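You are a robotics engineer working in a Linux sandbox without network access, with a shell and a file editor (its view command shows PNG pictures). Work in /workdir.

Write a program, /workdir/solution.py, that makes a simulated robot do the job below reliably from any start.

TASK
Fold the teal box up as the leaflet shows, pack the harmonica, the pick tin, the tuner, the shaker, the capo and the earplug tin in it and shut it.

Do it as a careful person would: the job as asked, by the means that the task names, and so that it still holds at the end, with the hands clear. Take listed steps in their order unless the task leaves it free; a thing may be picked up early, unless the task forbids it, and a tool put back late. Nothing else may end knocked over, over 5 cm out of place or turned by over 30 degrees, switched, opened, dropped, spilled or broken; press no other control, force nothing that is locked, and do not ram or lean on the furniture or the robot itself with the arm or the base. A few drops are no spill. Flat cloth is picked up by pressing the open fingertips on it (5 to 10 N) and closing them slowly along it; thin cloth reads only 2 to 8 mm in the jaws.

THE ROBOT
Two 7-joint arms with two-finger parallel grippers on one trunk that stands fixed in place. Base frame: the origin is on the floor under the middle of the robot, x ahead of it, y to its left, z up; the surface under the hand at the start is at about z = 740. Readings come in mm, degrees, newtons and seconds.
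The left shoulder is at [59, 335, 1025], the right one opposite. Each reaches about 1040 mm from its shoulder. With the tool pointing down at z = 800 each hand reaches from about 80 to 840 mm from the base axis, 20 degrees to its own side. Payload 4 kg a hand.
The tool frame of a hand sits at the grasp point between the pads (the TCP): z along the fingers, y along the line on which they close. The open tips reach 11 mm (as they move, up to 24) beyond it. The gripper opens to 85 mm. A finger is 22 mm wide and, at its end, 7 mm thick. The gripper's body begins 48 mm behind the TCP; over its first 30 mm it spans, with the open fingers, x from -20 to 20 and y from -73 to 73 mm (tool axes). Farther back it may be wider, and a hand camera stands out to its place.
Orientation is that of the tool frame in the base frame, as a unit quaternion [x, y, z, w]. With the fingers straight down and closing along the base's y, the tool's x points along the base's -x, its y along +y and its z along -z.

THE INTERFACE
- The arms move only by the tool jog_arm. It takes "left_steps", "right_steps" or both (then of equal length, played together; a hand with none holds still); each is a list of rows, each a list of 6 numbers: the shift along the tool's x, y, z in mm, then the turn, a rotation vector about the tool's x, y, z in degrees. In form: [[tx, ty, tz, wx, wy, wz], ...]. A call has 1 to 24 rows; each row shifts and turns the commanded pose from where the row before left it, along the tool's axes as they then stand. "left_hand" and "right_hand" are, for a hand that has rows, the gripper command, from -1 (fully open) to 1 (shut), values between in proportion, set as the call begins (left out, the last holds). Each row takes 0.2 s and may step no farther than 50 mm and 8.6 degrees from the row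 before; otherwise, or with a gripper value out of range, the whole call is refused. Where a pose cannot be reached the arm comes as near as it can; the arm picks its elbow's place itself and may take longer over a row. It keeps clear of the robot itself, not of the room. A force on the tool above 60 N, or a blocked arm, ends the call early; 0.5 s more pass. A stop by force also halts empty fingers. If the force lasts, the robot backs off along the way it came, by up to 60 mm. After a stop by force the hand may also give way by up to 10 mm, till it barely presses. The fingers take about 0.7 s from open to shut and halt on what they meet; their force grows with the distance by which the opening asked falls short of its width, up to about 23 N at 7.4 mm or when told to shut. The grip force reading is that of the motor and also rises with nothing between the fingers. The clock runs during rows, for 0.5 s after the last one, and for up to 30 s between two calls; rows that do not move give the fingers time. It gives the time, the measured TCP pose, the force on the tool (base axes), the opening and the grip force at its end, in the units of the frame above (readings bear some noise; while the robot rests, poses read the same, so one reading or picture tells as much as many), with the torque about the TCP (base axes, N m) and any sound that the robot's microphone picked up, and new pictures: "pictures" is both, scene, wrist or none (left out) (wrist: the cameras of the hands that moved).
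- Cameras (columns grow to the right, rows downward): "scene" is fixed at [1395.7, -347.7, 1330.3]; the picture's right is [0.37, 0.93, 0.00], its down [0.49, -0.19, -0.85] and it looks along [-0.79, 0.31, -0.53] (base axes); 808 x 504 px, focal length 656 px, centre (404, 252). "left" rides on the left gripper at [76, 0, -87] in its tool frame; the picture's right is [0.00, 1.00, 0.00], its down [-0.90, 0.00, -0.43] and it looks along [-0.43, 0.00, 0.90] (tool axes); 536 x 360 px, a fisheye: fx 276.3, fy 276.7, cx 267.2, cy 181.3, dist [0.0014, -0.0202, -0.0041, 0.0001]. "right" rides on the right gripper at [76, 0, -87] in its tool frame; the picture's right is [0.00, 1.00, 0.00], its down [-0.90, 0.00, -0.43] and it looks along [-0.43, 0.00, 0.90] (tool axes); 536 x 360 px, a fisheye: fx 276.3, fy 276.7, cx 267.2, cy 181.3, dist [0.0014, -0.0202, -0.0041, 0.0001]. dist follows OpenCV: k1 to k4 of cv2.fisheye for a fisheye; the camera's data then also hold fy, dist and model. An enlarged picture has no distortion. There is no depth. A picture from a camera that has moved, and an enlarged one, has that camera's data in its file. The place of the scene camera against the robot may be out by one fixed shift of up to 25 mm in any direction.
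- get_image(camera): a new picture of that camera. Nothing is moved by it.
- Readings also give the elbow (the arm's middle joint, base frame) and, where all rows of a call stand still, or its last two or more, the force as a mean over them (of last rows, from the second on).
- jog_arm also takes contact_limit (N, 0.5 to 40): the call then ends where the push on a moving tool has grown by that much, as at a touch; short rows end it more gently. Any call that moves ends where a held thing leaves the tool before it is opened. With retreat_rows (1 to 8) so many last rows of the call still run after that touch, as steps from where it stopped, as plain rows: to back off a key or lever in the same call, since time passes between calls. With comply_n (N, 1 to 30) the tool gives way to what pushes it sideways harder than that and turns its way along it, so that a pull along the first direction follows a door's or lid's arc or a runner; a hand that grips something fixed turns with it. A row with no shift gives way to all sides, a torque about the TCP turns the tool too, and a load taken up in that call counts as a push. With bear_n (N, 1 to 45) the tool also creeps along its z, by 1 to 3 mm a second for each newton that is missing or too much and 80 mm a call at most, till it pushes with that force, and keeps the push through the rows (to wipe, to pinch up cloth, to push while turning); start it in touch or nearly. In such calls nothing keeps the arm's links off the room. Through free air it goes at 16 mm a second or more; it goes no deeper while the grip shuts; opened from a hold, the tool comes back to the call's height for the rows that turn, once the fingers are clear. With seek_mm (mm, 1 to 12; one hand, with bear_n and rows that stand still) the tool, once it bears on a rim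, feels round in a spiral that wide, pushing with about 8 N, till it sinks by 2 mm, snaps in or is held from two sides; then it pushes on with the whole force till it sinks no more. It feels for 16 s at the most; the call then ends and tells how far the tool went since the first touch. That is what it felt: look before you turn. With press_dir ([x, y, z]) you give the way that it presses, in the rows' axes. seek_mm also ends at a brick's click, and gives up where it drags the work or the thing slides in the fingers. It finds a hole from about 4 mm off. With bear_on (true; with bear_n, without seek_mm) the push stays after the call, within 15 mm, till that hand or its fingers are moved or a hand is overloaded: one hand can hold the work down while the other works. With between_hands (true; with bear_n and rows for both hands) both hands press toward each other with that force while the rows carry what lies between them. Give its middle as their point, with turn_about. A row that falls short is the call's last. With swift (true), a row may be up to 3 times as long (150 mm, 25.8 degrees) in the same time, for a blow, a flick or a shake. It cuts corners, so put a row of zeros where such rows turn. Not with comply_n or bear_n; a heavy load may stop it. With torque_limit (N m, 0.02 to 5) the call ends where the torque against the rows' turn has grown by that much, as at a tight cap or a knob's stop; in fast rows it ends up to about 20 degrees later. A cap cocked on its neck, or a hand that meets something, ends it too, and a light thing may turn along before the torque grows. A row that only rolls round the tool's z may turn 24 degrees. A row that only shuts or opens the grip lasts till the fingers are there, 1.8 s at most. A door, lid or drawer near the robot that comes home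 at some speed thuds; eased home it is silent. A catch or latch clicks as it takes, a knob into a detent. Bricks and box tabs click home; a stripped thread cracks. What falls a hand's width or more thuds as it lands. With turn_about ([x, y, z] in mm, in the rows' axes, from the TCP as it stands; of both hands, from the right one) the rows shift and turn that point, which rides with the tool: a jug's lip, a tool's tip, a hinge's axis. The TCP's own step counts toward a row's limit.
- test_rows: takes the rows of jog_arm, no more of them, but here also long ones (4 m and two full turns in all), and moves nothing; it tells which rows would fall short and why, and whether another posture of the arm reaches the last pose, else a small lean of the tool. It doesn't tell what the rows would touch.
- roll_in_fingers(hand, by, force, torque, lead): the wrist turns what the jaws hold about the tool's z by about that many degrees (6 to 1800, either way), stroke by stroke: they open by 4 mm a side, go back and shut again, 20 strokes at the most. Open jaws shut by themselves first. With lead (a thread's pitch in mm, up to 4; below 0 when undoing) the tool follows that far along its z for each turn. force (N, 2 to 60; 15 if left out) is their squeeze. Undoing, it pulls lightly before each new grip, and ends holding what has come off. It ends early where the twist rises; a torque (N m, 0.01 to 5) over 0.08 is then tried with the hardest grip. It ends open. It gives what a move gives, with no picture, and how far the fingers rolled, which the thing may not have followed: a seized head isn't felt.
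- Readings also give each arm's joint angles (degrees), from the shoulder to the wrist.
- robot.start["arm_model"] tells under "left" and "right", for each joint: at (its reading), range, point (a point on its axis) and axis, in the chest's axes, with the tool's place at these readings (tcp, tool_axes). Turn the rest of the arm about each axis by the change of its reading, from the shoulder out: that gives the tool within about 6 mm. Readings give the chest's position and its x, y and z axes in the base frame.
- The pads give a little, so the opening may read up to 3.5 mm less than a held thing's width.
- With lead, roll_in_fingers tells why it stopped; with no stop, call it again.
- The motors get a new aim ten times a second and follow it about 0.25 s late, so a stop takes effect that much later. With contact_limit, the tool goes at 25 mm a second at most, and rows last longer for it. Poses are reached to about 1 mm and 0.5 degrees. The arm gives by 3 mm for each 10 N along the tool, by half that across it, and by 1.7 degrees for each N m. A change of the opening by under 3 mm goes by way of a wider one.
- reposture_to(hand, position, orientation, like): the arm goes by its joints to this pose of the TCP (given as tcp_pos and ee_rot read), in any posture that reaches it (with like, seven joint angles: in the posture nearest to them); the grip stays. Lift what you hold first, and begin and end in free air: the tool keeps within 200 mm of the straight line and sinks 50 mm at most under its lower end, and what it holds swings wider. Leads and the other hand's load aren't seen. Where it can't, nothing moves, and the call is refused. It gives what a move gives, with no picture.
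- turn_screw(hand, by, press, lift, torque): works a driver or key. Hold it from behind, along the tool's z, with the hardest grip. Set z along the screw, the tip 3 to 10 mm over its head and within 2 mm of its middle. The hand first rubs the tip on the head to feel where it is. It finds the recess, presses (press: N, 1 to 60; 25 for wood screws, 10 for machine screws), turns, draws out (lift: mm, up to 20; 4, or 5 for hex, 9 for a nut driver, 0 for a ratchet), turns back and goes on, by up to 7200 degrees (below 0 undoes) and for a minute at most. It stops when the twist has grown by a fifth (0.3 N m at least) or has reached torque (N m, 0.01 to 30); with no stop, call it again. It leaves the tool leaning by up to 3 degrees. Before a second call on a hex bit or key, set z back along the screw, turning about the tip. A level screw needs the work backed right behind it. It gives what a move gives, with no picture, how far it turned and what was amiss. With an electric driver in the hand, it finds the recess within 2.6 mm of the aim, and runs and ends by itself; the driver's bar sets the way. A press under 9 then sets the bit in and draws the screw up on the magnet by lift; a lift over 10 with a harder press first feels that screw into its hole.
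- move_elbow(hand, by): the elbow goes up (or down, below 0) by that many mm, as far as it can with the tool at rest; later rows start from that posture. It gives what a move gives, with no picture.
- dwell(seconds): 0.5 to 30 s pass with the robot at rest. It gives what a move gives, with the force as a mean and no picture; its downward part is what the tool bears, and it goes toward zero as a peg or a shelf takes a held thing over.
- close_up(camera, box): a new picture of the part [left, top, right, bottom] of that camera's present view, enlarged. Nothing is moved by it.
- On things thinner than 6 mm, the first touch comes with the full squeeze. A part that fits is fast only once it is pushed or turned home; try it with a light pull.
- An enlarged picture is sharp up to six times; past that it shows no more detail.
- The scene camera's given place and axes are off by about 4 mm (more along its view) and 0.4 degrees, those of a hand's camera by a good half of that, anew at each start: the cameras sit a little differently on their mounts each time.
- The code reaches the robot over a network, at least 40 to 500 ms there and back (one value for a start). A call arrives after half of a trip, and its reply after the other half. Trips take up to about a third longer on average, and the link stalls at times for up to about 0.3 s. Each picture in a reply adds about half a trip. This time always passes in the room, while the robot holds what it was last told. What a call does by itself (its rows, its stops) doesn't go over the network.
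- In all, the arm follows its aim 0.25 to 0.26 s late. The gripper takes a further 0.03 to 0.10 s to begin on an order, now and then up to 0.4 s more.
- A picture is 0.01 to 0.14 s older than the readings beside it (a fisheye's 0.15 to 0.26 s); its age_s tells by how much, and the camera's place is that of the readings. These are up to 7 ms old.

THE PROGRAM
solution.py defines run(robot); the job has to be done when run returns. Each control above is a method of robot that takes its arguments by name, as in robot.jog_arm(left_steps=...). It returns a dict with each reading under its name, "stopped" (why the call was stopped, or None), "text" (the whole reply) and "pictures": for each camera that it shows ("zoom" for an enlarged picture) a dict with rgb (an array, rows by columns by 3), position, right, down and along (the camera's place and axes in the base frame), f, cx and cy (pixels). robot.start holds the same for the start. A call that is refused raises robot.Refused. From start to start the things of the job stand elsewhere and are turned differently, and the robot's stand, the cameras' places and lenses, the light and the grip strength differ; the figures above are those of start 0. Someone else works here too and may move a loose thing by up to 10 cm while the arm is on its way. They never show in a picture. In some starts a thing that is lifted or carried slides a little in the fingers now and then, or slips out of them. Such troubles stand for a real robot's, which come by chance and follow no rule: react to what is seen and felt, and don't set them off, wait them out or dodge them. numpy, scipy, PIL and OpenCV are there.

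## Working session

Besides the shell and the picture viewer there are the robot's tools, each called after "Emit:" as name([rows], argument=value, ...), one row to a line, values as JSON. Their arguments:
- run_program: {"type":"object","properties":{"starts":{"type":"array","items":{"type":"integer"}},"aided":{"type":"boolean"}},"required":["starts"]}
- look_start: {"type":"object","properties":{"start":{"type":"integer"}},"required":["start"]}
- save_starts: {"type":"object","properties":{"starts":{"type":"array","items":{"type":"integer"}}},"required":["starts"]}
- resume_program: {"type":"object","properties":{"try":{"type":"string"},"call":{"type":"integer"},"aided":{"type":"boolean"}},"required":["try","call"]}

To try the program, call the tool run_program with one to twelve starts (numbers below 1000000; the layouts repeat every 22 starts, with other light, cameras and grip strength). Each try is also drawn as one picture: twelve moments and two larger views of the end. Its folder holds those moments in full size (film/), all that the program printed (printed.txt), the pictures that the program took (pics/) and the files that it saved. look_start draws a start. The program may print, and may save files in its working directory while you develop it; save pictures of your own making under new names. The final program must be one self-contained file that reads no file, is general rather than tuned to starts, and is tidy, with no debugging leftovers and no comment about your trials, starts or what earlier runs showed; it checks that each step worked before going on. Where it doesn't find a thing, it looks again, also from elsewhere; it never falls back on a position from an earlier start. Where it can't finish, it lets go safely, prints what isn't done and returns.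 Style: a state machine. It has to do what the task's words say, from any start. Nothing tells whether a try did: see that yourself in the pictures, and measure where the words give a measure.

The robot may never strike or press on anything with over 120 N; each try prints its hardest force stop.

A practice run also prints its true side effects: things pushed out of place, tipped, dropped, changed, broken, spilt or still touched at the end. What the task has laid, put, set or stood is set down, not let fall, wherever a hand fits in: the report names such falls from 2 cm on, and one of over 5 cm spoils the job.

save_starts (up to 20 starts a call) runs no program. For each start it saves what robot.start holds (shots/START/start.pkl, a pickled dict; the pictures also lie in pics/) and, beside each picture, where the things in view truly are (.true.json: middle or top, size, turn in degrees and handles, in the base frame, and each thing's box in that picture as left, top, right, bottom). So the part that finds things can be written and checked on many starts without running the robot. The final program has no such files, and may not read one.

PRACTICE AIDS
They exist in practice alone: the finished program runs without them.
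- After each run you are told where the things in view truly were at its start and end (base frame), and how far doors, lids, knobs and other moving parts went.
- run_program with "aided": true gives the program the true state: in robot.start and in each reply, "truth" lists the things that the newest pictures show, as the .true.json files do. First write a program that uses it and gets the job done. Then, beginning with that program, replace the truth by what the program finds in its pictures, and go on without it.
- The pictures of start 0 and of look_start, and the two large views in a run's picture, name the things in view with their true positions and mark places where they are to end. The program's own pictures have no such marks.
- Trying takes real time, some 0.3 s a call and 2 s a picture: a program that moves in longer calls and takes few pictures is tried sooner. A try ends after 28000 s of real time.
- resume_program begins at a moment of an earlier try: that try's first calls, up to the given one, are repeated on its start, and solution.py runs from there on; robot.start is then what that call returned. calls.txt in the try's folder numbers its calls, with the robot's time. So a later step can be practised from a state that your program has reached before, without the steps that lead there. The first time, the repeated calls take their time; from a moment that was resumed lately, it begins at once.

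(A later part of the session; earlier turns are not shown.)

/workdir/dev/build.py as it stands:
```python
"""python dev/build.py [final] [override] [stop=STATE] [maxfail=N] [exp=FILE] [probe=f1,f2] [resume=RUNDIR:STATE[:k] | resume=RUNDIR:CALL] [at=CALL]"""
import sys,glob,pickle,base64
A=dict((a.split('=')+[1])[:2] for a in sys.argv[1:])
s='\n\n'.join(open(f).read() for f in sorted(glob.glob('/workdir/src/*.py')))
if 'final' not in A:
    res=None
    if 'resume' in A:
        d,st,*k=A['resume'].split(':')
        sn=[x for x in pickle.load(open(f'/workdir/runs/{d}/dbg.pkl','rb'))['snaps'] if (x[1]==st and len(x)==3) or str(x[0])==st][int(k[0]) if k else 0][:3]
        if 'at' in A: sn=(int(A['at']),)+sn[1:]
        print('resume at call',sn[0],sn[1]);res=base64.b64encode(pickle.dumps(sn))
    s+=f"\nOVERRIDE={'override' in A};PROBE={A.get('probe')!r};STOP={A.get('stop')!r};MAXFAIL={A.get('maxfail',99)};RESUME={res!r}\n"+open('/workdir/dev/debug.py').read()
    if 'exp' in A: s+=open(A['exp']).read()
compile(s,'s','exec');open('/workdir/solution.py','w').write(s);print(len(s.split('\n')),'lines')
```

```bash
cd /workdir && python dev/build.py maxfail=4 && wc -l solution.py
```

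```text
1896 lines
1895 solution.py
```

Emit:
run_program(starts=[94,95,97,102,103,105,106,108,93,107,89,101], aided=true)

```text
start 94: the program ran to its end; ended at 756 s after 505 calls; force stops 0; side effects: none; picture: runs/041_start94/film.png
truly, at the start (base frame, mm): teal box middle [563.0, -87.0, 741.0], turned -5.0 degrees; harmonica middle [372.0, 112.0, 750.0], turned -104.0 degrees; teal box inside top [564.0, -85.0, 743.0], turned -5.0 degrees; pick tin middle [384.0, 201.0, 748.0], turned 168.0 degrees; tuner middle [337.0, -99.0, 751.0], turned -81.0 degrees; shaker middle [914.0, 32.0, 750.0], turned -143.0 degrees; capo middle [765.0, 0.0, 749.0], turned -92.0 degrees; earplug tin middle [848.0, -38.0, 749.0], turned -16.0 degrees; teal box front wall middle [555.0, -181.0, 741.0], turned to -0.0 degrees (shut 90.0, open 0.0); teal box wall top middle [552.0, -208.0, 741.0], turned to -0.0 degrees (shut 90.0, open 0.0); teal box inner wall middle [550.0, -234.0, 741.0], turned to -0.0 degrees (shut 90.0, open 0.0); teal box left front ear middle [435.0, -173.0, 741.0], turned to -0.0 degrees (shut 90.0, open 0.0); leaflet middle [582.0, 378.0, 873.0], turned 1.0 degrees; teal box left side middle [444.0, -76.0, 741.0], turned to 0.0 degrees (shut 90.0, open 0.0); teal box right front ear middle [674.0, -194.0, 741.0], turned to -0.0 degrees (shut 90.0, open 0.0); teal box lid flap middle [588.0, 183.0, 741.0], turned to 0.0 degrees (shut 90.0, open 0.0)
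truly, at the end (base frame, mm): teal box middle [549.0, -100.0, 741.0], turned -3.0 degrees; pick tin middle [607.0, -127.0, 751.0], turned 88.0 degrees; teal box wall top middle [545.0, -169.0, 789.0], turned to 86.8 degrees (shut 90.0, open 0.0); teal box front wall middle [545.0, -172.0, 765.0], turned to 89.4 degrees (shut 90.0, open 0.0); teal box lid flap middle [546.0, -161.0, 770.0], turned to 87.1 degrees (shut 90.0, open 0.0); teal box inner wall middle [545.0, -165.0, 766.0], turned to 92.3 degrees (shut 90.0, open 0.0); teal box back wall middle [553.0, -28.0, 765.0], turned to 87.3 degrees (shut 90.0, open 0.0); teal box right back ear middle [623.0, -36.0, 765.0], turned to 89.4 degrees (shut 90.0, open 0.0); teal box lid middle [549.0, -93.0, 789.0], turned to 92.5 degrees (shut 90.0, open 0.0); teal box right lid wing middle [639.0, -101.0, 771.0], turned to 94.8 degrees (shut 90.0, open 0.0); teal box right side middle [646.0, -106.0, 765.0], turned to 89.2 degrees (shut 90.0, open 0.0); teal box left side middle [452.0, -95.0, 765.0], turned to 89.2 degrees (shut 90.0, open 0.0); leaflet middle [582.0, 378.0, 873.0], turned 1.0 degrees
truly, parts that move: teal box front wall turns from 90 (shut) to 0 (open) degrees: -0 at the start, -0.2 to 90.5 on the way, 89.4 at the end; teal box wall top turns from 90 (shut) to 0 (open) degrees: -0 at the start, -0 to 87.4 on the way, 86.8 at the end; teal box inner wall turns from 90 (shut) to 0 (open) degrees: -0 at the start, -0.5 to 115.8 on the way, 92.3 at the end; teal box left front ear turns from 90 (shut) to 0 (open) degrees: -0 at the start, -14.8 to 155 on the way, 89.6 at the end; teal box left side turns from 90 (shut) to 0 (open) degrees: 0 at the start, 0 to 141.6 on the way, 89.2 at the end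; teal box right front ear turns from 90 (shut) to 0 (open) degrees: -0 at the start, -22.8 to 156.2 on the way, 89.6 at the end; teal box lid flap turns from 90 (shut) to 0 (open) degrees: 0 at the start, 0 to 107.6 on the way, 87.1 at the end; teal box left lid wing turns from 90 (shut) to 0 (open) degrees: 0 at the start, 0 to 160.3 on the way, 90.2 at the end
END done

start 95: the program ran to its end; ended at 912 s after 535 calls; force stops 0; side effects: none; picture: runs/041_start95/film.png
truly, at the start (base frame, mm): teal box middle [606.0, -48.0, 741.0], turned 10.0 degrees; harmonica middle [377.0, -132.0, 750.0], turned -39.0 degrees; teal box inside top [606.0, -46.0, 743.0], turned 10.0 degrees; pick tin middle [355.0, 126.0, 748.0], turned -100.0 degrees; tuner middle [299.0, -27.0, 751.0], turned 54.0 degrees; shaker middle [840.0, 67.0, 750.0], turned 45.0 degrees; capo middle [856.0, -121.0, 749.0], turned -28.0 degrees; earplug tin middle [909.0, 146.0, 749.0], turned 32.0 degrees; leaflet middle [571.0, 393.0, 873.0], turned 2.0 degrees; teal box lid flap middle [559.0, 219.0, 741.0], turned to 0.0 degrees (shut 90.0, open 0.0); teal box left lid wing middle [465.0, 118.0, 741.0], turned to 0.0 degrees (shut 90.0, open 0.0); teal box lid middle [574.0, 134.0, 741.0], turned to -0.0 degrees (shut 90.0, open 0.0); teal box left front ear middle [504.0, -165.0, 741.0], turned to -0.0 degrees (shut 90.0, open 0.0); teal box inner wall middle [632.0, -194.0, 741.0], turned to -0.0 degrees (shut 90.0, open 0.0); teal box wall top middle [627.0, -168.0, 741.0], turned to -0.0 degrees (shut 90.0, open 0.0); teal box front wall middle [622.0, -142.0, 741.0], turned to -0.0 degrees (shut 90.0, open 0.0)
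truly, at the end (base frame, mm): pick tin middle [604.0, -113.0, 751.0], turned -93.0 degrees; teal box wall top middle [544.0, -154.0, 789.0], turned to 89.4 degrees (shut 90.0, open 0.0); teal box front wall middle [544.0, -158.0, 765.0], turned to 89.4 degrees (shut 90.0, open 0.0); teal box lid flap middle [544.0, -146.0, 769.0], turned to 86.6 degrees (shut 90.0, open 0.0); teal box inner wall middle [544.0, -151.0, 765.0], turned to 89.7 degrees (shut 90.0, open 0.0); teal box back wall middle [551.0, -13.0, 765.0], turned to 87.3 degrees (shut 90.0, open 0.0); teal box lid middle [548.0, -79.0, 788.0], turned to 92.9 degrees (shut 90.0, open 0.0); teal box right lid wing middle [638.0, -87.0, 770.0], turned to 95.5 degrees (shut 90.0, open 0.0); teal box left side middle [451.0, -81.0, 765.0], turned to 89.2 degrees (shut 90.0, open 0.0); teal box right side middle [644.0, -91.0, 765.0], turned to 89.2 degrees (shut 90.0, open 0.0); leaflet middle [571.0, 393.0, 873.0], turned 2.0 degrees
truly, parts that move: teal box lid flap turns from 90 (shut) to 0 (open) degrees: 0 at the start, 0 to 102.9 on the way, 86.6 at the end; teal box left lid wing turns from 90 (shut) to 0 (open) degrees: 0 at the start, 0 to 160.3 on the way, 90.6 at the end; teal box lid turns from 90 (shut) to 0 (open) degrees: -0 at the start, -0.6 to 92.9 on the way, 92.9 at the end; teal box left front ear turns from 90 (shut) to 0 (open) degrees: -0 at the start, -17.2 to 155 on the way, 89.6 at the end; teal box inner wall turns from 90 (shut) to 0 (open) degrees: -0 at the start, -0.4 to 109.5 on the way, 89.7 at the end; teal box wall top turns from 90 (shut) to 0 (open) degrees: -0 at the start, -0 to 96.8 on the way, 89.4 at the end; teal box front wall turns from 90 (shut) to 0 (open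) degrees: -0 at the start, -0.2 to 90.5 on the way, 89.4 at the end; teal box right lid wing turns from 90 (shut) to 0 (open) degrees: 0 at the start, 0 to 172 on the way, 95.5 at the end
END done

start 97: the program ran to its end; ended at 835 s after 540 calls; force stops 0; side effects: none; picture: runs/041_start97/film.png
truly, at the start (base frame, mm): teal box middle [634.0, -8.0, 741.0], turned 1.0 degrees; harmonica middle [405.0, 108.0, 750.0], turned 157.0 degrees; teal box inside top [634.0, -6.0, 743.0], turned 1.0 degrees; pick tin middle [439.0, -142.0, 748.0], turned 175.0 degrees; tuner middle [335.0, -130.0, 751.0], turned -45.0 degrees; shaker middle [923.0, 49.0, 750.0], turned 156.0 degrees; capo middle [880.0, -73.0, 749.0], turned 141.0 degrees; earplug tin middle [943.0, -146.0, 749.0], turned 5.0 degrees; teal box left lid wing middle [521.0, 178.0, 741.0], turned to 0.0 degrees (shut 90.0, open 0.0); teal box left back ear middle [512.0, 84.0, 741.0], turned to 0.0 degrees (shut 90.0, open 0.0); teal box lid middle [630.0, 177.0, 741.0], turned to -0.0 degrees (shut 90.0, open 0.0); leaflet middle [583.0, 393.0, 873.0], turned -1.0 degrees; teal box back wall middle [632.0, 87.0, 741.0], turned to -0.0 degrees (shut 90.0, open 0.0); teal box lid flap middle [628.0, 263.0, 741.0], turned to 0.0 degrees (shut 90.0, open 0.0); teal box left side middle [514.0, -11.0, 741.0], turned to 0.0 degrees (shut 90.0, open 0.0); teal box right lid wing middle [740.0, 182.0, 741.0], turned to 0.0 degrees (shut 90.0, open 0.0)
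truly, at the end (base frame, mm): teal box middle [551.0, -96.0, 741.0], turned 0.0 degrees; teal box wall top middle [551.0, -165.0, 789.0], turned to 89.1 degrees (shut 90.0, open 0.0); teal box front wall middle [551.0, -168.0, 765.0], turned to 89.4 degrees (shut 90.0, open 0.0); teal box inner wall middle [551.0, -161.0, 766.0], turned to 90.0 degrees (shut 90.0, open 0.0); teal box lid flap middle [551.0, -156.0, 768.0], turned to 86.4 degrees (shut 90.0, open 0.0); teal box back wall middle [551.0, -23.0, 765.0], turned to 87.3 degrees (shut 90.0, open 0.0); teal box right front ear middle [619.0, -165.0, 765.0], turned to 89.6 degrees (shut 90.0, open 0.0); teal box lid middle [551.0, -89.0, 788.0], turned to 93.2 degrees (shut 90.0, open 0.0); teal box right lid wing middle [641.0, -92.0, 770.0], turned to 95.1 degrees (shut 90.0, open 0.0); teal box right side middle [648.0, -96.0, 765.0], turned to 89.3 degrees (shut 90.0, open 0.0); teal box left side middle [454.0, -96.0, 765.0], turned to 89.3 degrees (shut 90.0, open 0.0); leaflet middle [583.0, 393.0, 873.0], turned -1.0 degrees
truly, parts that move: teal box left lid wing turns from 90 (shut) to 0 (open) degrees: 0 at the start, 0 to 159.7 on the way, 90.9 at the end; teal box left back ear turns from 90 (shut) to 0 (open) degrees: 0 at the start, -13 to 155.5 on the way, 89.4 at the end; teal box lid turns from 90 (shut) to 0 (open) degrees: -0 at the start, -0.7 to 93.2 on the way, 93.2 at the end; teal box back wall turns from 90 (shut) to 0 (open) degrees: -0 at the start, -0.2 to 90.5 on the way, 87.3 at the end; teal box lid flap turns from 90 (shut) to 0 (open) degrees: 0 at the start, 0 to 98.5 on the way, 86.4 at the end; teal box left side turns from 90 (shut) to 0 (open) degrees: 0 at the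 start, 0 to 140.8 on the way, 89.3 at the end; teal box right lid wing turns from 90 (shut) to 0 (open) degrees: 0 at the start, 0 to 172 on the way, 95.1 at the end; teal box left front ear turns from 90 (shut) to 0 (open) degrees: -0 at the start, -13.1 to 153.3 on the way, 89.6 at the end
END done

start 102: the program ran to its end; ended at 908 s after 549 calls; force stops 0; side effects: none; picture: runs/041_start102/film.png
truly, at the start (base frame, mm): teal box middle [599.0, 60.0, 741.0], turned -3.0 degrees; harmonica middle [368.0, -46.0, 750.0], turned -27.0 degrees; teal box inside top [599.0, 62.0, 743.0], turned -3.0 degrees; pick tin middle [429.0, 233.0, 748.0], turned 140.0 degrees; tuner middle [323.0, 208.0, 751.0], turned -42.0 degrees; shaker middle [822.0, -63.0, 750.0], turned 85.0 degrees; capo middle [1002.0, 127.0, 749.0], turned -38.0 degrees; earplug tin middle [798.0, 9.0, 749.0], turned 3.0 degrees; teal box left lid wing middle [500.0, 254.0, 741.0], turned to 0.0 degrees (shut 90.0, open 0.0); teal box left back ear middle [485.0, 162.0, 741.0], turned to 0.0 degrees (shut 90.0, open 0.0); teal box lid middle [609.0, 245.0, 741.0], turned to -0.0 degrees (shut 90.0, open 0.0); teal box left front ear middle [474.0, -30.0, 741.0], turned to -0.0 degrees (shut 90.0, open 0.0); teal box lid flap middle [614.0, 331.0, 741.0], turned to 0.0 degrees (shut 90.0, open 0.0); teal box back wall middle [604.0, 155.0, 741.0], turned to -0.0 degrees (shut 90.0, open 0.0); leaflet middle [635.0, 488.0, 873.0], turned 3.0 degrees; teal box inner wall middle [591.0, -88.0, 741.0], turned to 0.0 degrees (shut 90.0, open 0.0)
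truly, at the end (base frame, mm): teal box middle [511.0, 6.0, 741.0], turned -2.0 degrees; teal box wall top middle [509.0, -63.0, 789.0], turned to 84.8 degrees (shut 90.0, open 0.0); teal box front wall middle [509.0, -66.0, 765.0], turned to 89.4 degrees (shut 90.0, open 0.0); teal box lid flap middle [509.0, -54.0, 769.0], turned to 87.0 degrees (shut 90.0, open 0.0); teal box inner wall middle [509.0, -59.0, 766.0], turned to 94.3 degrees (shut 90.0, open 0.0); teal box right front ear middle [576.0, -64.0, 765.0], turned to 89.6 degrees (shut 90.0, open 0.0); teal box back wall middle [513.0, 79.0, 765.0], turned to 87.3 degrees (shut 90.0, open 0.0); teal box lid middle [511.0, 13.0, 789.0], turned to 92.6 degrees (shut 90.0, open 0.0); teal box right lid wing middle [601.0, 8.0, 771.0], turned to 95.5 degrees (shut 90.0, open 0.0); teal box right side middle [607.0, 3.0, 765.0], turned to 89.2 degrees (shut 90.0, open 0.0); teal box left side middle [414.0, 9.0, 765.0], turned to 89.2 degrees (shut 90.0, open 0.0); leaflet middle [635.0, 488.0, 873.0], turned 3.0 degrees
truly, parts that move: teal box left lid wing turns from 90 (shut) to 0 (open) degrees: 0 at the start, 0 to 166.3 on the way, 94.1 at the end; teal box left back ear turns from 90 (shut) to 0 (open) degrees: 0 at the start, -18.8 to 153.7 on the way, 89.4 at the end; teal box lid turns from 90 (shut) to 0 (open) degrees: -0 at the start, -0.6 to 92.6 on the way, 92.6 at the end; teal box left front ear turns from 90 (shut) to 0 (open) degrees: -0 at the start, -18.8 to 155.3 on the way, 89.6 at the end; teal box lid flap turns from 90 (shut) to 0 (open) degrees: 0 at the start, 0 to 104.4 on the way, 87 at the end; teal box back wall turns from 90 (shut) to 0 (open) degrees: -0 at the start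, -0.2 to 90.3 on the way, 87.3 at the end; teal box inner wall turns from 90 (shut) to 0 (open) degrees: 0 at the start, -2 to 123 on the way, 94.3 at the end; teal box left side turns from 90 (shut) to 0 (open) degrees: 0 at the start, 0 to 142.9 on the way, 89.2 at the end
END done

start 103: the program ran to its end; ended at 1024 s after 521 calls; force stops 0; side effects: none; picture: runs/041_start103/film.png
truly, at the start (base frame, mm): teal box middle [597.0, -31.0, 741.0], turned 1.0 degrees; harmonica middle [401.0, -110.0, 750.0], turned -147.0 degrees; teal box inside top [597.0, -29.0, 743.0], turned 1.0 degrees; pick tin middle [403.0, 183.0, 748.0], turned 57.0 degrees; tuner middle [309.0, 62.0, 751.0], turned 46.0 degrees; shaker middle [915.0, -162.0, 750.0], turned -36.0 degrees; capo middle [785.0, -150.0, 749.0], turned -84.0 degrees; earplug tin middle [841.0, 172.0, 749.0], turned 46.0 degrees; teal box left lid wing middle [485.0, 156.0, 741.0], turned to 0.0 degrees (shut 90.0, open 0.0); teal box lid middle [595.0, 154.0, 741.0], turned to -0.0 degrees (shut 90.0, open 0.0); teal box left front ear middle [478.0, -130.0, 741.0], turned to -0.0 degrees (shut 90.0, open 0.0); teal box inner wall middle [599.0, -180.0, 741.0], turned to 0.0 degrees (shut 90.0, open 0.0); teal box lid flap middle [594.0, 240.0, 741.0], turned to 0.0 degrees (shut 90.0, open 0.0); teal box wall top middle [598.0, -153.0, 741.0], turned to -0.0 degrees (shut 90.0, open 0.0); teal box left back ear middle [476.0, 62.0, 741.0], turned to 0.0 degrees (shut 90.0, open 0.0); teal box front wall middle [598.0, -126.0, 741.0], turned to -0.0 degrees (shut 90.0, open 0.0)
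truly, at the end (base frame, mm): teal box middle [535.0, -85.0, 741.0], turned -2.0 degrees; pick tin middle [593.0, -111.0, 751.0], turned -92.0 degrees; teal box wall top middle [533.0, -154.0, 789.0], turned to 89.0 degrees (shut 90.0, open 0.0); teal box front wall middle [533.0, -157.0, 765.0], turned to 89.4 degrees (shut 90.0, open 0.0); teal box lid flap middle [533.0, -146.0, 769.0], turned to 86.9 degrees (shut 90.0, open 0.0); teal box inner wall middle [533.0, -150.0, 766.0], turned to 90.1 degrees (shut 90.0, open 0.0); teal box back wall middle [537.0, -13.0, 765.0], turned to 87.3 degrees (shut 90.0, open 0.0); teal box right front ear middle [601.0, -156.0, 765.0], turned to 89.6 degrees (shut 90.0, open 0.0); teal box right back ear middle [607.0, -19.0, 765.0], turned to 89.4 degrees (shut 90.0, open 0.0); teal box lid middle [535.0, -78.0, 789.0], turned to 92.6 degrees (shut 90.0, open 0.0); teal box right lid wing middle [626.0, -84.0, 771.0], turned to 95.2 degrees (shut 90.0, open 0.0); teal box right side middle [632.0, -88.0, 765.0], turned to 89.2 degrees (shut 90.0, open 0.0); teal box left side middle [438.0, -83.0, 765.0], turned to 89.2 degrees (shut 90.0, open 0.0); leaflet middle [636.0, 386.0, 873.0], turned 0.0 degrees
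truly, parts that move: teal box left lid wing turns from 90 (shut) to 0 (open) degrees: 0 at the start, 0 to 159.7 on the way, 90.5 at the end; teal box lid turns from 90 (shut) to 0 (open) degrees: -0 at the start, -0.6 to 92.6 on the way, 92.6 at the end; teal box left front ear turns from 90 (shut) to 0 (open) degrees: -0 at the start, -22.3 to 154.9 on the way, 89.6 at the end; teal box inner wall turns from 90 (shut) to 0 (open) degrees: 0 at the start, -0.5 to 108.8 on the way, 90.1 at the end; teal box lid flap turns from 90 (shut) to 0 (open) degrees: 0 at the start, 0 to 111.1 on the way, 86.9 at the end; teal box wall top turns from 90 (shut) to 0 (open) degrees: -0 at the start, -0 to 93.1 on the way, 89 at the end; teal box left back ear turns from 90 (shut) to 0 (open) degrees: 0 at the start, -22.3 to 154.7 on the way, 89.4 at the end; teal box front wall turns from 90 (shut) to 0 (open) degrees: -0 at the start, -0.2 to 90.5 on the way, 89.4 at the end
END done

start 105: the program ran to its end; ended at 1023 s after 544 calls; force stops 0; side effects: none; picture: runs/041_start105/film.png
truly, at the start (base frame, mm): teal box middle [605.0, -15.0, 741.0], turned -12.0 degrees; harmonica middle [389.0, -132.0, 750.0], turned 62.0 degrees; teal box inside top [605.0, -13.0, 743.0], turned -12.0 degrees; pick tin middle [310.0, -48.0, 748.0], turned 1.0 degrees; tuner middle [384.0, 137.0, 751.0], turned -14.0 degrees; shaker middle [972.0, 161.0, 750.0], turned -118.0 degrees; capo middle [883.0, 173.0, 749.0], turned 72.0 degrees; earplug tin middle [870.0, -5.0, 749.0], turned 19.0 degrees; leaflet middle [624.0, 378.0, 873.0], turned -1.0 degrees; teal box left lid wing middle [537.0, 192.0, 741.0], turned to 0.0 degrees (shut 90.0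, open 0.0); teal box left front ear middle [467.0, -85.0, 741.0], turned to -0.0 degrees (shut 90.0, open 0.0); teal box left back ear middle [507.0, 103.0, 741.0], turned to 0.0 degrees (shut 90.0, open 0.0); teal box lid middle [644.0, 166.0, 741.0], turned to -0.0 degrees (shut 90.0, open 0.0); teal box inner wall middle [573.0, -160.0, 741.0], turned to 0.0 degrees (shut 90.0, open 0.0); teal box lid flap middle [662.0, 250.0, 741.0], turned to 0.0 degrees (shut 90.0, open 0.0); teal box wall top middle [579.0, -134.0, 741.0], turned to -0.0 degrees (shut 90.0, open 0.0)
truly, at the end (base frame, mm): teal box middle [538.0, -91.0, 741.0], turned -2.0 degrees; pick tin middle [596.0, -117.0, 751.0], turned -92.0 degrees; teal box wall top middle [536.0, -160.0, 789.0], turned to 85.8 degrees (shut 90.0, open 0.0); teal box front wall middle [536.0, -163.0, 765.0], turned to 89.4 degrees (shut 90.0, open 0.0); teal box lid flap middle [536.0, -151.0, 770.0], turned to 87.0 degrees (shut 90.0, open 0.0); teal box inner wall middle [536.0, -156.0, 766.0], turned to 93.4 degrees (shut 90.0, open 0.0); teal box back wall middle [541.0, -19.0, 765.0], turned to 87.3 degrees (shut 90.0, open 0.0); teal box right back ear middle [611.0, -25.0, 765.0], turned to 89.4 degrees (shut 90.0, open 0.0); teal box lid middle [538.0, -84.0, 789.0], turned to 92.6 degrees (shut 90.0, open 0.0); teal box right lid wing middle [629.0, -90.0, 771.0], turned to 94.0 degrees (shut 90.0, open 0.0); teal box right side middle [635.0, -94.0, 765.0], turned to 89.2 degrees (shut 90.0, open 0.0); teal box left side middle [441.0, -88.0, 765.0], turned to 89.2 degrees (shut 90.0, open 0.0); leaflet middle [624.0, 378.0, 873.0], turned -1.0 degrees
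truly, parts that move: teal box left lid wing turns from 90 (shut) to 0 (open) degrees: 0 at the start, 0 to 160.4 on the way, 91.2 at the end; teal box left front ear turns from 90 (shut) to 0 (open) degrees: -0 at the start, -16.6 to 156.5 on the way, 89.6 at the end; teal box left back ear turns from 90 (shut) to 0 (open) degrees: 0 at the start, -16.5 to 158.7 on the way, 89.4 at the end; teal box lid turns from 90 (shut) to 0 (open) degrees: -0 at the start, -0.7 to 92.6 on the way, 92.6 at the end; teal box inner wall turns from 90 (shut) to 0 (open) degrees: 0 at the start, -1.1 to 121.3 on the way, 93.4 at the end; teal box lid flap turns from 90 (shut) to 0 (open) degrees: 0 at the start, 0 to 105.2 on the way, 87 at the end; teal box wall top turns from 90 (shut) to 0 (open) degrees: -0 at the start, -0.6 to 86.3 on the way, 85.8 at the end; teal box back wall turns from 90 (shut) to 0 (open) degrees: -0 at the start, -0.2 to 90.5 on the way, 87.3 at the end
END done

start 106: the program ran to its end; ended at 972 s after 495 calls; force stops 0; side effects: none; picture: runs/041_start106/film.png
truly, at the start (base frame, mm): teal box middle [557.0, -62.0, 741.0], turned -3.0 degrees; harmonica middle [372.0, -41.0, 750.0], turned -104.0 degrees; teal box inside top [558.0, -60.0, 743.0], turned -3.0 degrees; pick tin middle [318.0, 99.0, 748.0], turned 35.0 degrees; tuner middle [295.0, -132.0, 751.0], turned 33.0 degrees; shaker middle [763.0, -49.0, 750.0], turned 158.0 degrees; capo middle [811.0, 105.0, 749.0], turned -2.0 degrees; earplug tin middle [945.0, -66.0, 749.0], turned -115.0 degrees; teal box wall top middle [551.0, -184.0, 741.0], turned to -0.0 degrees (shut 90.0, open 0.0); teal box inner wall middle [549.0, -210.0, 741.0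], turned to -0.0 degrees (shut 90.0, open 0.0); teal box front wall middle [552.0, -157.0, 741.0], turned to -0.0 degrees (shut 90.0, open 0.0); teal box left front ear middle [432.0, -153.0, 741.0], turned to -0.0 degrees (shut 90.0, open 0.0); leaflet middle [573.0, 376.0, 873.0], turned 0.0 degrees; teal box lid flap middle [572.0, 208.0, 741.0], turned to 0.0 degrees (shut 90.0, open 0.0); teal box left lid wing middle [458.0, 132.0, 741.0], turned to 0.0 degrees (shut 90.0, open 0.0); teal box lid middle [568.0, 123.0, 741.0], turned to -0.0 degrees (shut 90.0, open 0.0)
truly, at the end (base frame, mm): teal box middle [536.0, -86.0, 741.0], turned -2.0 degrees; pick tin middle [594.0, -108.0, 751.0], turned 88.0 degrees; teal box wall top middle [533.0, -154.0, 789.0], turned to 88.1 degrees (shut 90.0, open 0.0); teal box front wall middle [533.0, -157.0, 765.0], turned to 89.4 degrees (shut 90.0, open 0.0); teal box inner wall middle [533.0, -150.0, 766.0], turned to 91.0 degrees (shut 90.0, open 0.0); teal box lid flap middle [534.0, -146.0, 769.0], turned to 86.6 degrees (shut 90.0, open 0.0); teal box back wall middle [539.0, -13.0, 765.0], turned to 87.3 degrees (shut 90.0, open 0.0); teal box right front ear middle [601.0, -157.0, 765.0], turned to 89.6 degrees (shut 90.0, open 0.0); teal box right back ear middle [609.0, -20.0, 765.0], turned to 89.4 degrees (shut 90.0, open 0.0); teal box lid middle [536.0, -79.0, 788.0], turned to 93.0 degrees (shut 90.0, open 0.0); teal box right lid wing middle [626.0, -85.0, 770.0], turned to 95.7 degrees (shut 90.0, open 0.0); teal box right side middle [633.0, -89.0, 765.0], turned to 89.2 degrees (shut 90.0, open 0.0); teal box left side middle [439.0, -82.0, 765.0], turned to 89.2 degrees (shut 90.0, open 0.0);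 leaflet middle [573.0, 376.0, 873.0], turned 0.0 degrees
truly, parts that move: teal box wall top turns from 90 (shut) to 0 (open) degrees: -0 at the start, -0.7 to 88.6 on the way, 88.1 at the end; teal box inner wall turns from 90 (shut) to 0 (open) degrees: -0 at the start, -1.2 to 110.2 on the way, 91 at the end; teal box front wall turns from 90 (shut) to 0 (open) degrees: -0 at the start, -0.1 to 90.5 on the way, 89.4 at the end; teal box left front ear turns from 90 (shut) to 0 (open) degrees: -0 at the start, -21.5 to 156.2 on the way, 89.6 at the end; teal box lid flap turns from 90 (shut) to 0 (open) degrees: 0 at the start, 0 to 105 on the way, 86.6 at the end; teal box left lid wing turns from 90 (shut) to 0 (open) degrees: 0 at the start, 0 to 159.8 on the way, 90.3 at the end; teal box lid turns from 90 (shut) to 0 (open) degrees: -0 at the start, -0.4 to 93 on the way, 93 at the end; teal box back wall turns from 90 (shut) to 0 (open) degrees: -0 at the start, -0.2 to 90.5 on the way, 87.3 at the end
END done

start 108: the program ran to its end; ended at 423 s after 277 calls; force stops 0; side effects: none; picture: runs/041_start108/film.png
truly, at the start (base frame, mm): teal box middle [638.0, -26.0, 741.0], turned 7.0 degrees; harmonica middle [354.0, -148.0, 750.0], turned -60.0 degrees; teal box inside top [638.0, -24.0, 743.0], turned 7.0 degrees; pick tin middle [416.0, -6.0, 748.0], turned -67.0 degrees; tuner middle [293.0, -18.0, 751.0], turned -180.0 degrees; shaker middle [922.0, -41.0, 750.0], turned -173.0 degrees; capo middle [898.0, 100.0, 749.0], turned 112.0 degrees; earplug tin middle [985.0, 68.0, 749.0], turned -12.0 degrees; teal box left lid wing middle [508.0, 149.0, 741.0], turned to 0.0 degrees (shut 90.0, open 0.0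); teal box left back ear middle [508.0, 55.0, 741.0], turned to 0.0 degrees (shut 90.0, open 0.0); teal box left front ear middle [530.0, -136.0, 741.0], turned to -0.0 degrees (shut 90.0, open 0.0); teal box left side middle [519.0, -39.0, 741.0], turned to 0.0 degrees (shut 90.0, open 0.0); teal box lid middle [617.0, 159.0, 741.0], turned to -0.0 degrees (shut 90.0, open 0.0); teal box lid flap middle [608.0, 244.0, 741.0], turned to 0.0 degrees (shut 90.0, open 0.0); teal box back wall middle [627.0, 69.0, 741.0], turned to -0.0 degrees (shut 90.0, open 0.0); leaflet middle [630.0, 386.0, 873.0], turned 0.0 degrees
truly, at the end (base frame, mm): teal box middle [537.0, -65.0, 742.0], turned 3.0 degrees; harmonica middle [331.0, -146.0, 750.0], turned -76.0 degrees; teal box inside top [537.0, -64.0, 743.0], turned 3.0 degrees; pick tin middle [320.0, 60.0, 748.0], turned -90.0 degrees; tuner middle [293.0, -18.0, 751.0], turned -180.0 degrees; shaker middle [922.0, -41.0, 750.0], turned -173.0 degrees; capo middle [898.0, 100.0, 749.0], turned 112.0 degrees; earplug tin middle [985.0, 68.0, 749.0], turned -12.0 degrees; teal box wall top middle [540.0, -134.0, 789.0], turned to 89.2 degrees (shut 90.0, open 0.0); teal box left front ear middle [472.0, -137.0, 765.0], turned to 89.6 degrees (shut 90.0, open 0.0); teal box inner wall middle [540.0, -130.0, 766.0], turned to 90.0 degrees (shut 90.0, open 0.0); teal box front wall middle [540.0, -137.0, 765.0], turned to 89.4 degrees (shut 90.0, open 0.0); teal box left side middle [440.0, -70.0, 765.0], turned to 89.2 degrees (shut 90.0, open 0.0); teal box right front ear middle [607.0, -131.0, 765.0], turned to 89.6 degrees (shut 90.0, open 0.0); teal box left back ear middle [463.0, 0.0, 765.0], turned to 88.6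 degrees (shut 90.0, open 0.0); teal box right side middle [633.0, -61.0, 765.0], turned to 89.2 degrees (shut 90.0, open 0.0)
truly, parts that move: teal box left lid wing turns from 90 (shut) to 0 (open) degrees: 0 at the start, 0 to 0.3 on the way, 0.3 at the end; teal box left back ear turns from 90 (shut) to 0 (open) degrees: 0 at the start, -14.7 to 155.4 on the way, 88.6 at the end; teal box left front ear turns from 90 (shut) to 0 (open) degrees: -0 at the start, -14.7 to 154.6 on the way, 89.6 at the end; teal box left side turns from 90 (shut) to 0 (open) degrees: 0 at the start, 0 to 141.5 on the way, 89.2 at the end; teal box lid turns from 90 (shut) to 0 (open) degrees: -0 at the start, -0.7 to -0 on the way, -0.5 at the end; teal box lid flap turns from 90 (shut) to 0 (open) degrees: 0 at the start, 0 to 0.2 on the way, 0.2 at the end; teal box back wall turns from 90 (shut) to 0 (open) degrees: -0 at the start, -0 to 0.6 on the way, 0.3 at the end; teal box right lid wing turns from 90 (shut) to 0 (open) degrees: 0 at the start, 0 to 0.4 on the way, 0.3 at the end
Trying to roll the front wall over the ears: the left hand fell short of its aim.
Trying to make room again: the left hand fell short of its aim.
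Trying to make room again: the left hand fell short of its aim.
Trying to make room again: the left hand fell short of its aim.
Trying to make room again: the left hand fell short of its aim.

start 93: the program ran to its end; ended at 967 s after 588 calls; force stops 0; side effects: none; picture: runs/041_start93/film.png
truly, at the start (base frame, mm): teal box middle [481.0, -39.0, 741.0], turned -53.0 degrees; harmonica middle [269.0, -86.0, 750.0], turned -62.0 degrees; teal box inside top [482.0, -38.0, 743.0], turned -53.0 degrees; pick tin middle [326.0, -198.0, 748.0], turned -167.0 degrees; tuner middle [316.0, 141.0, 751.0], turned -57.0 degrees; shaker middle [799.0, -87.0, 750.0], turned 137.0 degrees; capo middle [683.0, -137.0, 749.0], turned -161.0 degrees; earplug tin middle [917.0, -102.0, 749.0], turned 89.0 degrees; teal box left lid wing middle [566.0, 162.0, 741.0], turned to 0.0 degrees (shut 90.0, open 0.0); teal box left back ear middle [485.0, 114.0, 741.0], turned to 0.0 degrees (shut 90.0, open 0.0); leaflet middle [614.0, 381.0, 873.0], turned 1.0 degrees; teal box lid middle [629.0, 73.0, 741.0], turned to 0.0 degrees (shut 90.0, open 0.0); teal box left side middle [409.0, 57.0, 741.0], turned to 0.0 degrees (shut 90.0, open 0.0); teal box back wall middle [557.0, 18.0, 741.0], turned to -0.0 degrees (shut 90.0, open 0.0); teal box lid flap middle [698.0, 124.0, 741.0], turned to 0.0 degrees (shut 90.0, open 0.0); teal box left front ear middle [331.0, -1.0, 741.0], turned to -0.0 degrees (shut 90.0, open 0.0)
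truly, at the end (base frame, mm): teal box middle [521.0, -83.0, 741.0], turned -5.0 degrees; teal box wall top middle [516.0, -152.0, 789.0], turned to 89.5 degrees (shut 90.0, open 0.0); teal box front wall middle [516.0, -155.0, 765.0], turned to 89.4 degrees (shut 90.0, open 0.0); teal box lid flap middle [517.0, -143.0, 770.0], turned to 87.0 degrees (shut 90.0, open 0.0); teal box inner wall middle [516.0, -148.0, 765.0], turned to 89.6 degrees (shut 90.0, open 0.0); teal box back wall middle [527.0, -11.0, 765.0], turned to 87.3 degrees (shut 90.0, open 0.0); teal box right front ear middle [583.0, -157.0, 765.0], turned to 89.6 degrees (shut 90.0, open 0.0); teal box right back ear middle [597.0, -21.0, 765.0], turned to 89.4 degrees (shut 90.0, open 0.0); teal box lid middle [522.0, -76.0, 789.0], turned to 92.6 degrees (shut 90.0, open 0.0); teal box right lid wing middle [612.0, -86.0, 771.0], turned to 95.7 degrees (shut 90.0, open 0.0); teal box right side middle [618.0, -91.0, 765.0], turned to 89.2 degrees (shut 90.0, open 0.0); teal box left side middle [425.0, -76.0, 765.0], turned to 89.2 degrees (shut 90.0, open 0.0); leaflet middle [614.0, 381.0, 873.0], turned 1.0 degrees
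truly, parts that move: teal box left lid wing turns from 90 (shut) to 0 (open) degrees: 0 at the start, 0 to 159.6 on the way, 91.2 at the end; teal box left back ear turns from 90 (shut) to 0 (open) degrees: 0 at the start, -21.6 to 157.3 on the way, 89.4 at the end; teal box lid turns from 90 (shut) to 0 (open) degrees: 0 at the start, -0.4 to 92.6 on the way, 92.6 at the end; teal box left side turns from 90 (shut) to 0 (open) degrees: 0 at the start, 0 to 143.9 on the way, 89.2 at the end; teal box back wall turns from 90 (shut) to 0 (open) degrees: -0 at the start, -0.2 to 90.5 on the way, 87.3 at the end; teal box lid flap turns from 90 (shut) to 0 (open) degrees: 0 at the start, 0 to 107.5 on the way, 87 at the end; teal box left front ear turns from 90 (shut) to 0 (open) degrees: -0 at the start, -21.6 to 155.1 on the way, 89.6 at the end; teal box right front ear turns from 90 (shut) to 0 (open) degrees: -0 at the start, -22.9 to 155.2 on the way, 89.6 at the end
Trying to slide the blank within reach: row 1 steps farther than a row can; nothing moved.
Trying to slide the blank within reach: row 1 steps farther than a row can; nothing moved.
Trying to slide the blank within reach: row 1 steps farther than a row can; nothing moved.
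END done

start 107: the program ran to its end; ended at 780 s after 512 calls; force stops 0; side effects: none; picture: runs/041_start107/film.png
truly, at the start (base frame, mm): teal box middle [569.0, -30.0, 741.0], turned -14.0 degrees; harmonica middle [315.0, -121.0, 750.0], turned -10.0 degrees; teal box inside top [569.0, -28.0, 743.0], turned -14.0 degrees; pick tin middle [335.0, 191.0, 748.0], turned 82.0 degrees; tuner middle [329.0, 73.0, 751.0], turned -8.0 degrees; shaker middle [753.0, -117.0, 750.0], turned 168.0 degrees; capo middle [846.0, -171.0, 749.0], turned -92.0 degrees; earplug tin middle [778.0, -187.0, 749.0], turned 123.0 degrees; teal box inner wall middle [533.0, -174.0, 741.0], turned to 0.0 degrees (shut 90.0, open 0.0); teal box wall top middle [540.0, -148.0, 741.0], turned to -0.0 degrees (shut 90.0, open 0.0); teal box front wall middle [546.0, -122.0, 741.0], turned to -0.0 degrees (shut 90.0, open 0.0); teal box left lid wing middle [507.0, 179.0, 741.0], turned to 0.0 degrees (shut 90.0, open 0.0); teal box left back ear middle [475.0, 91.0, 741.0], turned to 0.0 degrees (shut 90.0, open 0.0); leaflet middle [565.0, 384.0, 873.0], turned 0.0 degrees; teal box left front ear middle [429.0, -96.0, 741.0], turned to -0.0 degrees (shut 90.0, open 0.0); teal box right front ear middle [662.0, -153.0, 741.0], turned to -0.0 degrees (shut 90.0, open 0.0)
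truly, at the end (base frame, mm): pick tin middle [598.0, -125.0, 751.0], turned 87.0 degrees; teal box wall top middle [538.0, -168.0, 789.0], turned to 86.2 degrees (shut 90.0, open 0.0); teal box front wall middle [538.0, -171.0, 765.0], turned to 89.4 degrees (shut 90.0, open 0.0); teal box lid flap middle [538.0, -159.0, 770.0], turned to 87.1 degrees (shut 90.0, open 0.0); teal box inner wall middle [538.0, -164.0, 766.0], turned to 92.9 degrees (shut 90.0, open 0.0); teal box back wall middle [545.0, -26.0, 765.0], turned to 87.3 degrees (shut 90.0, open 0.0); teal box right back ear middle [615.0, -34.0, 765.0], turned to 89.4 degrees (shut 90.0, open 0.0); teal box lid middle [542.0, -92.0, 789.0], turned to 92.4 degrees (shut 90.0, open 0.0); teal box right lid wing middle [632.0, -99.0, 771.0], turned to 94.6 degrees (shut 90.0, open 0.0); teal box right side middle [638.0, -104.0, 765.0], turned to 89.1 degrees (shut 90.0, open 0.0); teal box left side middle [445.0, -94.0, 765.0], turned to 89.1 degrees (shut 90.0, open 0.0); leaflet middle [565.0, 384.0, 873.0], turned 0.0 degrees
truly, parts that move: teal box inner wall turns from 90 (shut) to 0 (open) degrees: 0 at the start, -0.6 to 122.1 on the way, 92.9 at the end; teal box wall top turns from 90 (shut) to 0 (open) degrees: -0 at the start, -0.1 to 87 on the way, 86.2 at the end; teal box front wall turns from 90 (shut) to 0 (open) degrees: -0 at the start, -0.1 to 90.6 on the way, 89.4 at the end; teal box left lid wing turns from 90 (shut) to 0 (open) degrees: 0 at the start, 0 to 160.5 on the way, 90.8 at the end; teal box left back ear turns from 90 (shut) to 0 (open) degrees: 0 at the start, -20.2 to 154.7 on the way, 89.4 at the end; teal box left front ear turns from 90 (shut) to 0 (open) degrees: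 -0 at the start, -20.2 to 156.2 on the way, 89.6 at the end; teal box right front ear turns from 90 (shut) to 0 (open) degrees: -0 at the start, -20.7 to 156.3 on the way, 89.6 at the end; teal box left side turns from 90 (shut) to 0 (open) degrees: 0 at the start, 0 to 143.4 on the way, 89.1 at the end
END done

start 89: the program ran to its end; ended at 470 s after 275 calls; force stops 0; side effects: none; picture: runs/041_start89/film.png
truly, at the start (base frame, mm): teal box middle [617.0, -77.0, 741.0], turned 16.0 degrees; harmonica middle [399.0, -117.0, 750.0], turned -92.0 degrees; teal box inside top [616.0, -76.0, 743.0], turned 16.0 degrees; pick tin middle [334.0, 37.0, 748.0], turned -93.0 degrees; tuner middle [303.0, -76.0, 751.0], turned 130.0 degrees; shaker middle [836.0, 160.0, 750.0], turned -3.0 degrees; capo middle [866.0, -57.0, 749.0], turned 6.0 degrees; earplug tin middle [1002.0, -76.0, 749.0], turned -109.0 degrees; teal box lid flap middle [542.0, 183.0, 741.0], turned to 0.0 degrees (shut 90.0, open 0.0); teal box lid middle [566.0, 101.0, 741.0], turned to -0.0 degrees (shut 90.0, open 0.0); leaflet middle [621.0, 375.0, 873.0], turned -1.0 degrees; teal box left lid wing middle [459.0, 73.0, 741.0], turned to 0.0 degrees (shut 90.0, open 0.0); teal box right lid wing middle [670.0, 134.0, 741.0], turned to 0.0 degrees (shut 90.0, open 0.0); teal box back wall middle [590.0, 14.0, 741.0], turned to -0.0 degrees (shut 90.0, open 0.0); teal box left back ear middle [475.0, -19.0, 741.0], turned to 0.0 degrees (shut 90.0, open 0.0); teal box left front ear middle [528.0, -204.0, 741.0], turned to -0.0 degrees (shut 90.0, open 0.0)
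truly, at the end (base frame, mm): teal box middle [549.0, -78.0, 742.0], turned 4.0 degrees; harmonica middle [275.0, 31.0, 750.0], turned -90.0 degrees; teal box inside top [549.0, -77.0, 743.0], turned 4.0 degrees; pick tin middle [334.0, 37.0, 748.0], turned -93.0 degrees; tuner middle [303.0, -76.0, 751.0], turned 130.0 degrees; shaker middle [836.0, 160.0, 750.0], turned -3.0 degrees; capo middle [866.0, -57.0, 749.0], turned 6.0 degrees; earplug tin middle [1002.0, -76.0, 749.0], turned -109.0 degrees; teal box wall top middle [554.0, -147.0, 789.0], turned to 89.1 degrees (shut 90.0, open 0.0); teal box left front ear middle [486.0, -151.0, 765.0], turned to 89.6 degrees (shut 90.0, open 0.0); teal box inner wall middle [553.0, -143.0, 766.0], turned to 90.1 degrees (shut 90.0, open 0.0); teal box left side middle [453.0, -85.0, 765.0], turned to 89.2 degrees (shut 90.0, open 0.0); teal box front wall middle [554.0, -150.0, 765.0], turned to 89.4 degrees (shut 90.0, open 0.0); teal box left back ear middle [475.0, -14.0, 765.0], turned to 89.4 degrees (shut 90.0, open 0.0); teal box right front ear middle [621.0, -142.0, 765.0], turned to 89.6 degrees (shut 90.0, open 0.0); teal box right side middle [646.0, -72.0, 765.0], turned to 89.2 degrees (shut 90.0, open 0.0)
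truly, parts that move: teal box lid flap turns from 90 (shut) to 0 (open) degrees: 0 at the start, 0 to 0.1 on the way, 0.1 at the end; teal box lid turns from 90 (shut) to 0 (open) degrees: -0 at the start, -0.5 to -0 on the way, -0.3 at the end; teal box left lid wing turns from 90 (shut) to 0 (open) degrees: 0 at the start, 0 to 0.2 on the way, 0.1 at the end; teal box right lid wing turns from 90 (shut) to 0 (open) degrees: 0 at the start, 0 to 0.1 on the way, 0.1 at the end; teal box back wall turns from 90 (shut) to 0 (open) degrees: -0 at the start, -0 to 0.5 on the way, 0.1 at the end; teal box left back ear turns from 90 (shut) to 0 (open) degrees: 0 at the start, -19.8 to 155.7 on the way, 89.4 at the end; teal box left front ear turns from 90 (shut) to 0 (open) degrees: -0 at the start, -19.9 to 156.1 on the way, 89.6 at the end; teal box right back ear turns from 90 (shut) to 0 (open) degrees: 0 at the start, -22.3 to 154.3 on the way, 88.4 at the end
Trying to roll the front wall over the ears: the left hand fell short of its aim.
Trying to make room again: the left hand fell short of its aim.
Trying to make room again: the left hand fell short of its aim.
Trying to make room again: the left hand fell short of its aim.
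Trying to make room again: the left hand fell short of its aim.

start 101: the program ran to its end; ended at 885 s after 546 calls; force stops 0; side effects: none; picture: runs/041_start101/film.png
truly, at the start (base frame, mm): teal box middle [622.0, 21.0, 741.0], turned 4.0 degrees; harmonica middle [346.0, 84.0, 750.0], turned 119.0 degrees; teal box inside top [622.0, 23.0, 743.0], turned 4.0 degrees; pick tin middle [312.0, -47.0, 748.0], turned -67.0 degrees; tuner middle [318.0, 294.0, 751.0], turned -128.0 degrees; shaker middle [839.0, -38.0, 750.0], turned -62.0 degrees; capo middle [749.0, 335.0, 749.0], turned 26.0 degrees; earplug tin middle [941.0, 105.0, 749.0], turned -74.0 degrees; leaflet middle [622.0, 479.0, 873.0], turned 1.0 degrees; teal box lid flap middle [602.0, 291.0, 741.0], turned to 0.0 degrees (shut 90.0, open 0.0); teal box left front ear middle [509.0, -85.0, 741.0], turned to -0.0 degrees (shut 90.0, open 0.0); teal box inner wall middle [633.0, -127.0, 741.0], turned to -0.0 degrees (shut 90.0, open 0.0); teal box left lid wing middle [498.0, 201.0, 741.0], turned to 0.0 degrees (shut 90.0, open 0.0); teal box wall top middle [631.0, -101.0, 741.0], turned to -0.0 degrees (shut 90.0, open 0.0); teal box lid middle [608.0, 206.0, 741.0], turned to -0.0 degrees (shut 90.0, open 0.0); teal box front wall middle [629.0, -74.0, 741.0], turned to -0.0 degrees (shut 90.0, open 0.0)
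truly, at the end (base frame, mm): teal box middle [509.0, 5.0, 741.0], turned 1.0 degrees; teal box wall top middle [510.0, -64.0, 789.0], turned to 88.4 degrees (shut 90.0, open 0.0); teal box front wall middle [510.0, -67.0, 765.0], turned to 89.4 degrees (shut 90.0, open 0.0); teal box inner wall middle [510.0, -60.0, 766.0], turned to 90.7 degrees (shut 90.0, open 0.0); teal box lid flap middle [510.0, -55.0, 769.0], turned to 86.7 degrees (shut 90.0, open 0.0); teal box back wall middle [508.0, 78.0, 765.0], turned to 87.3 degrees (shut 90.0, open 0.0); teal box right front ear middle [578.0, -63.0, 765.0], turned to 89.6 degrees (shut 90.0, open 0.0); teal box right back ear middle [579.0, 74.0, 765.0], turned to 89.4 degrees (shut 90.0, open 0.0); teal box lid middle [509.0, 12.0, 788.0], turned to 92.9 degrees (shut 90.0, open 0.0); teal box right lid wing middle [600.0, 10.0, 771.0], turned to 95.1 degrees (shut 90.0, open 0.0); teal box right side middle [606.0, 6.0, 765.0], turned to 89.2 degrees (shut 90.0, open 0.0); teal box left side middle [413.0, 4.0, 765.0], turned to 89.2 degrees (shut 90.0, open 0.0); leaflet middle [622.0, 479.0, 873.0], turned 1.0 degrees
truly, parts that move: teal box lid flap turns from 90 (shut) to 0 (open) degrees: 0 at the start, 0 to 109.1 on the way, 86.7 at the end; teal box left front ear turns from 90 (shut) to 0 (open) degrees: -0 at the start, -21.9 to 157 on the way, 89.6 at the end; teal box inner wall turns from 90 (shut) to 0 (open) degrees: -0 at the start, -0.2 to 109.6 on the way, 90.7 at the end; teal box left lid wing turns from 90 (shut) to 0 (open) degrees: 0 at the start, 0 to 160.7 on the way, 91.8 at the end; teal box wall top turns from 90 (shut) to 0 (open) degrees: -0 at the start, -0 to 88.9 on the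 way, 88.4 at the end; teal box lid turns from 90 (shut) to 0 (open) degrees: -0 at the start, -0.4 to 92.9 on the way, 92.9 at the end; teal box front wall turns from 90 (shut) to 0 (open) degrees: -0 at the start, -0.2 to 90.5 on the way, 89.4 at the end; teal box right lid wing turns from 90 (shut) to 0 (open) degrees: 0 at the start, 0 to 171.2 on the way, 95.1 at the end
END done
```

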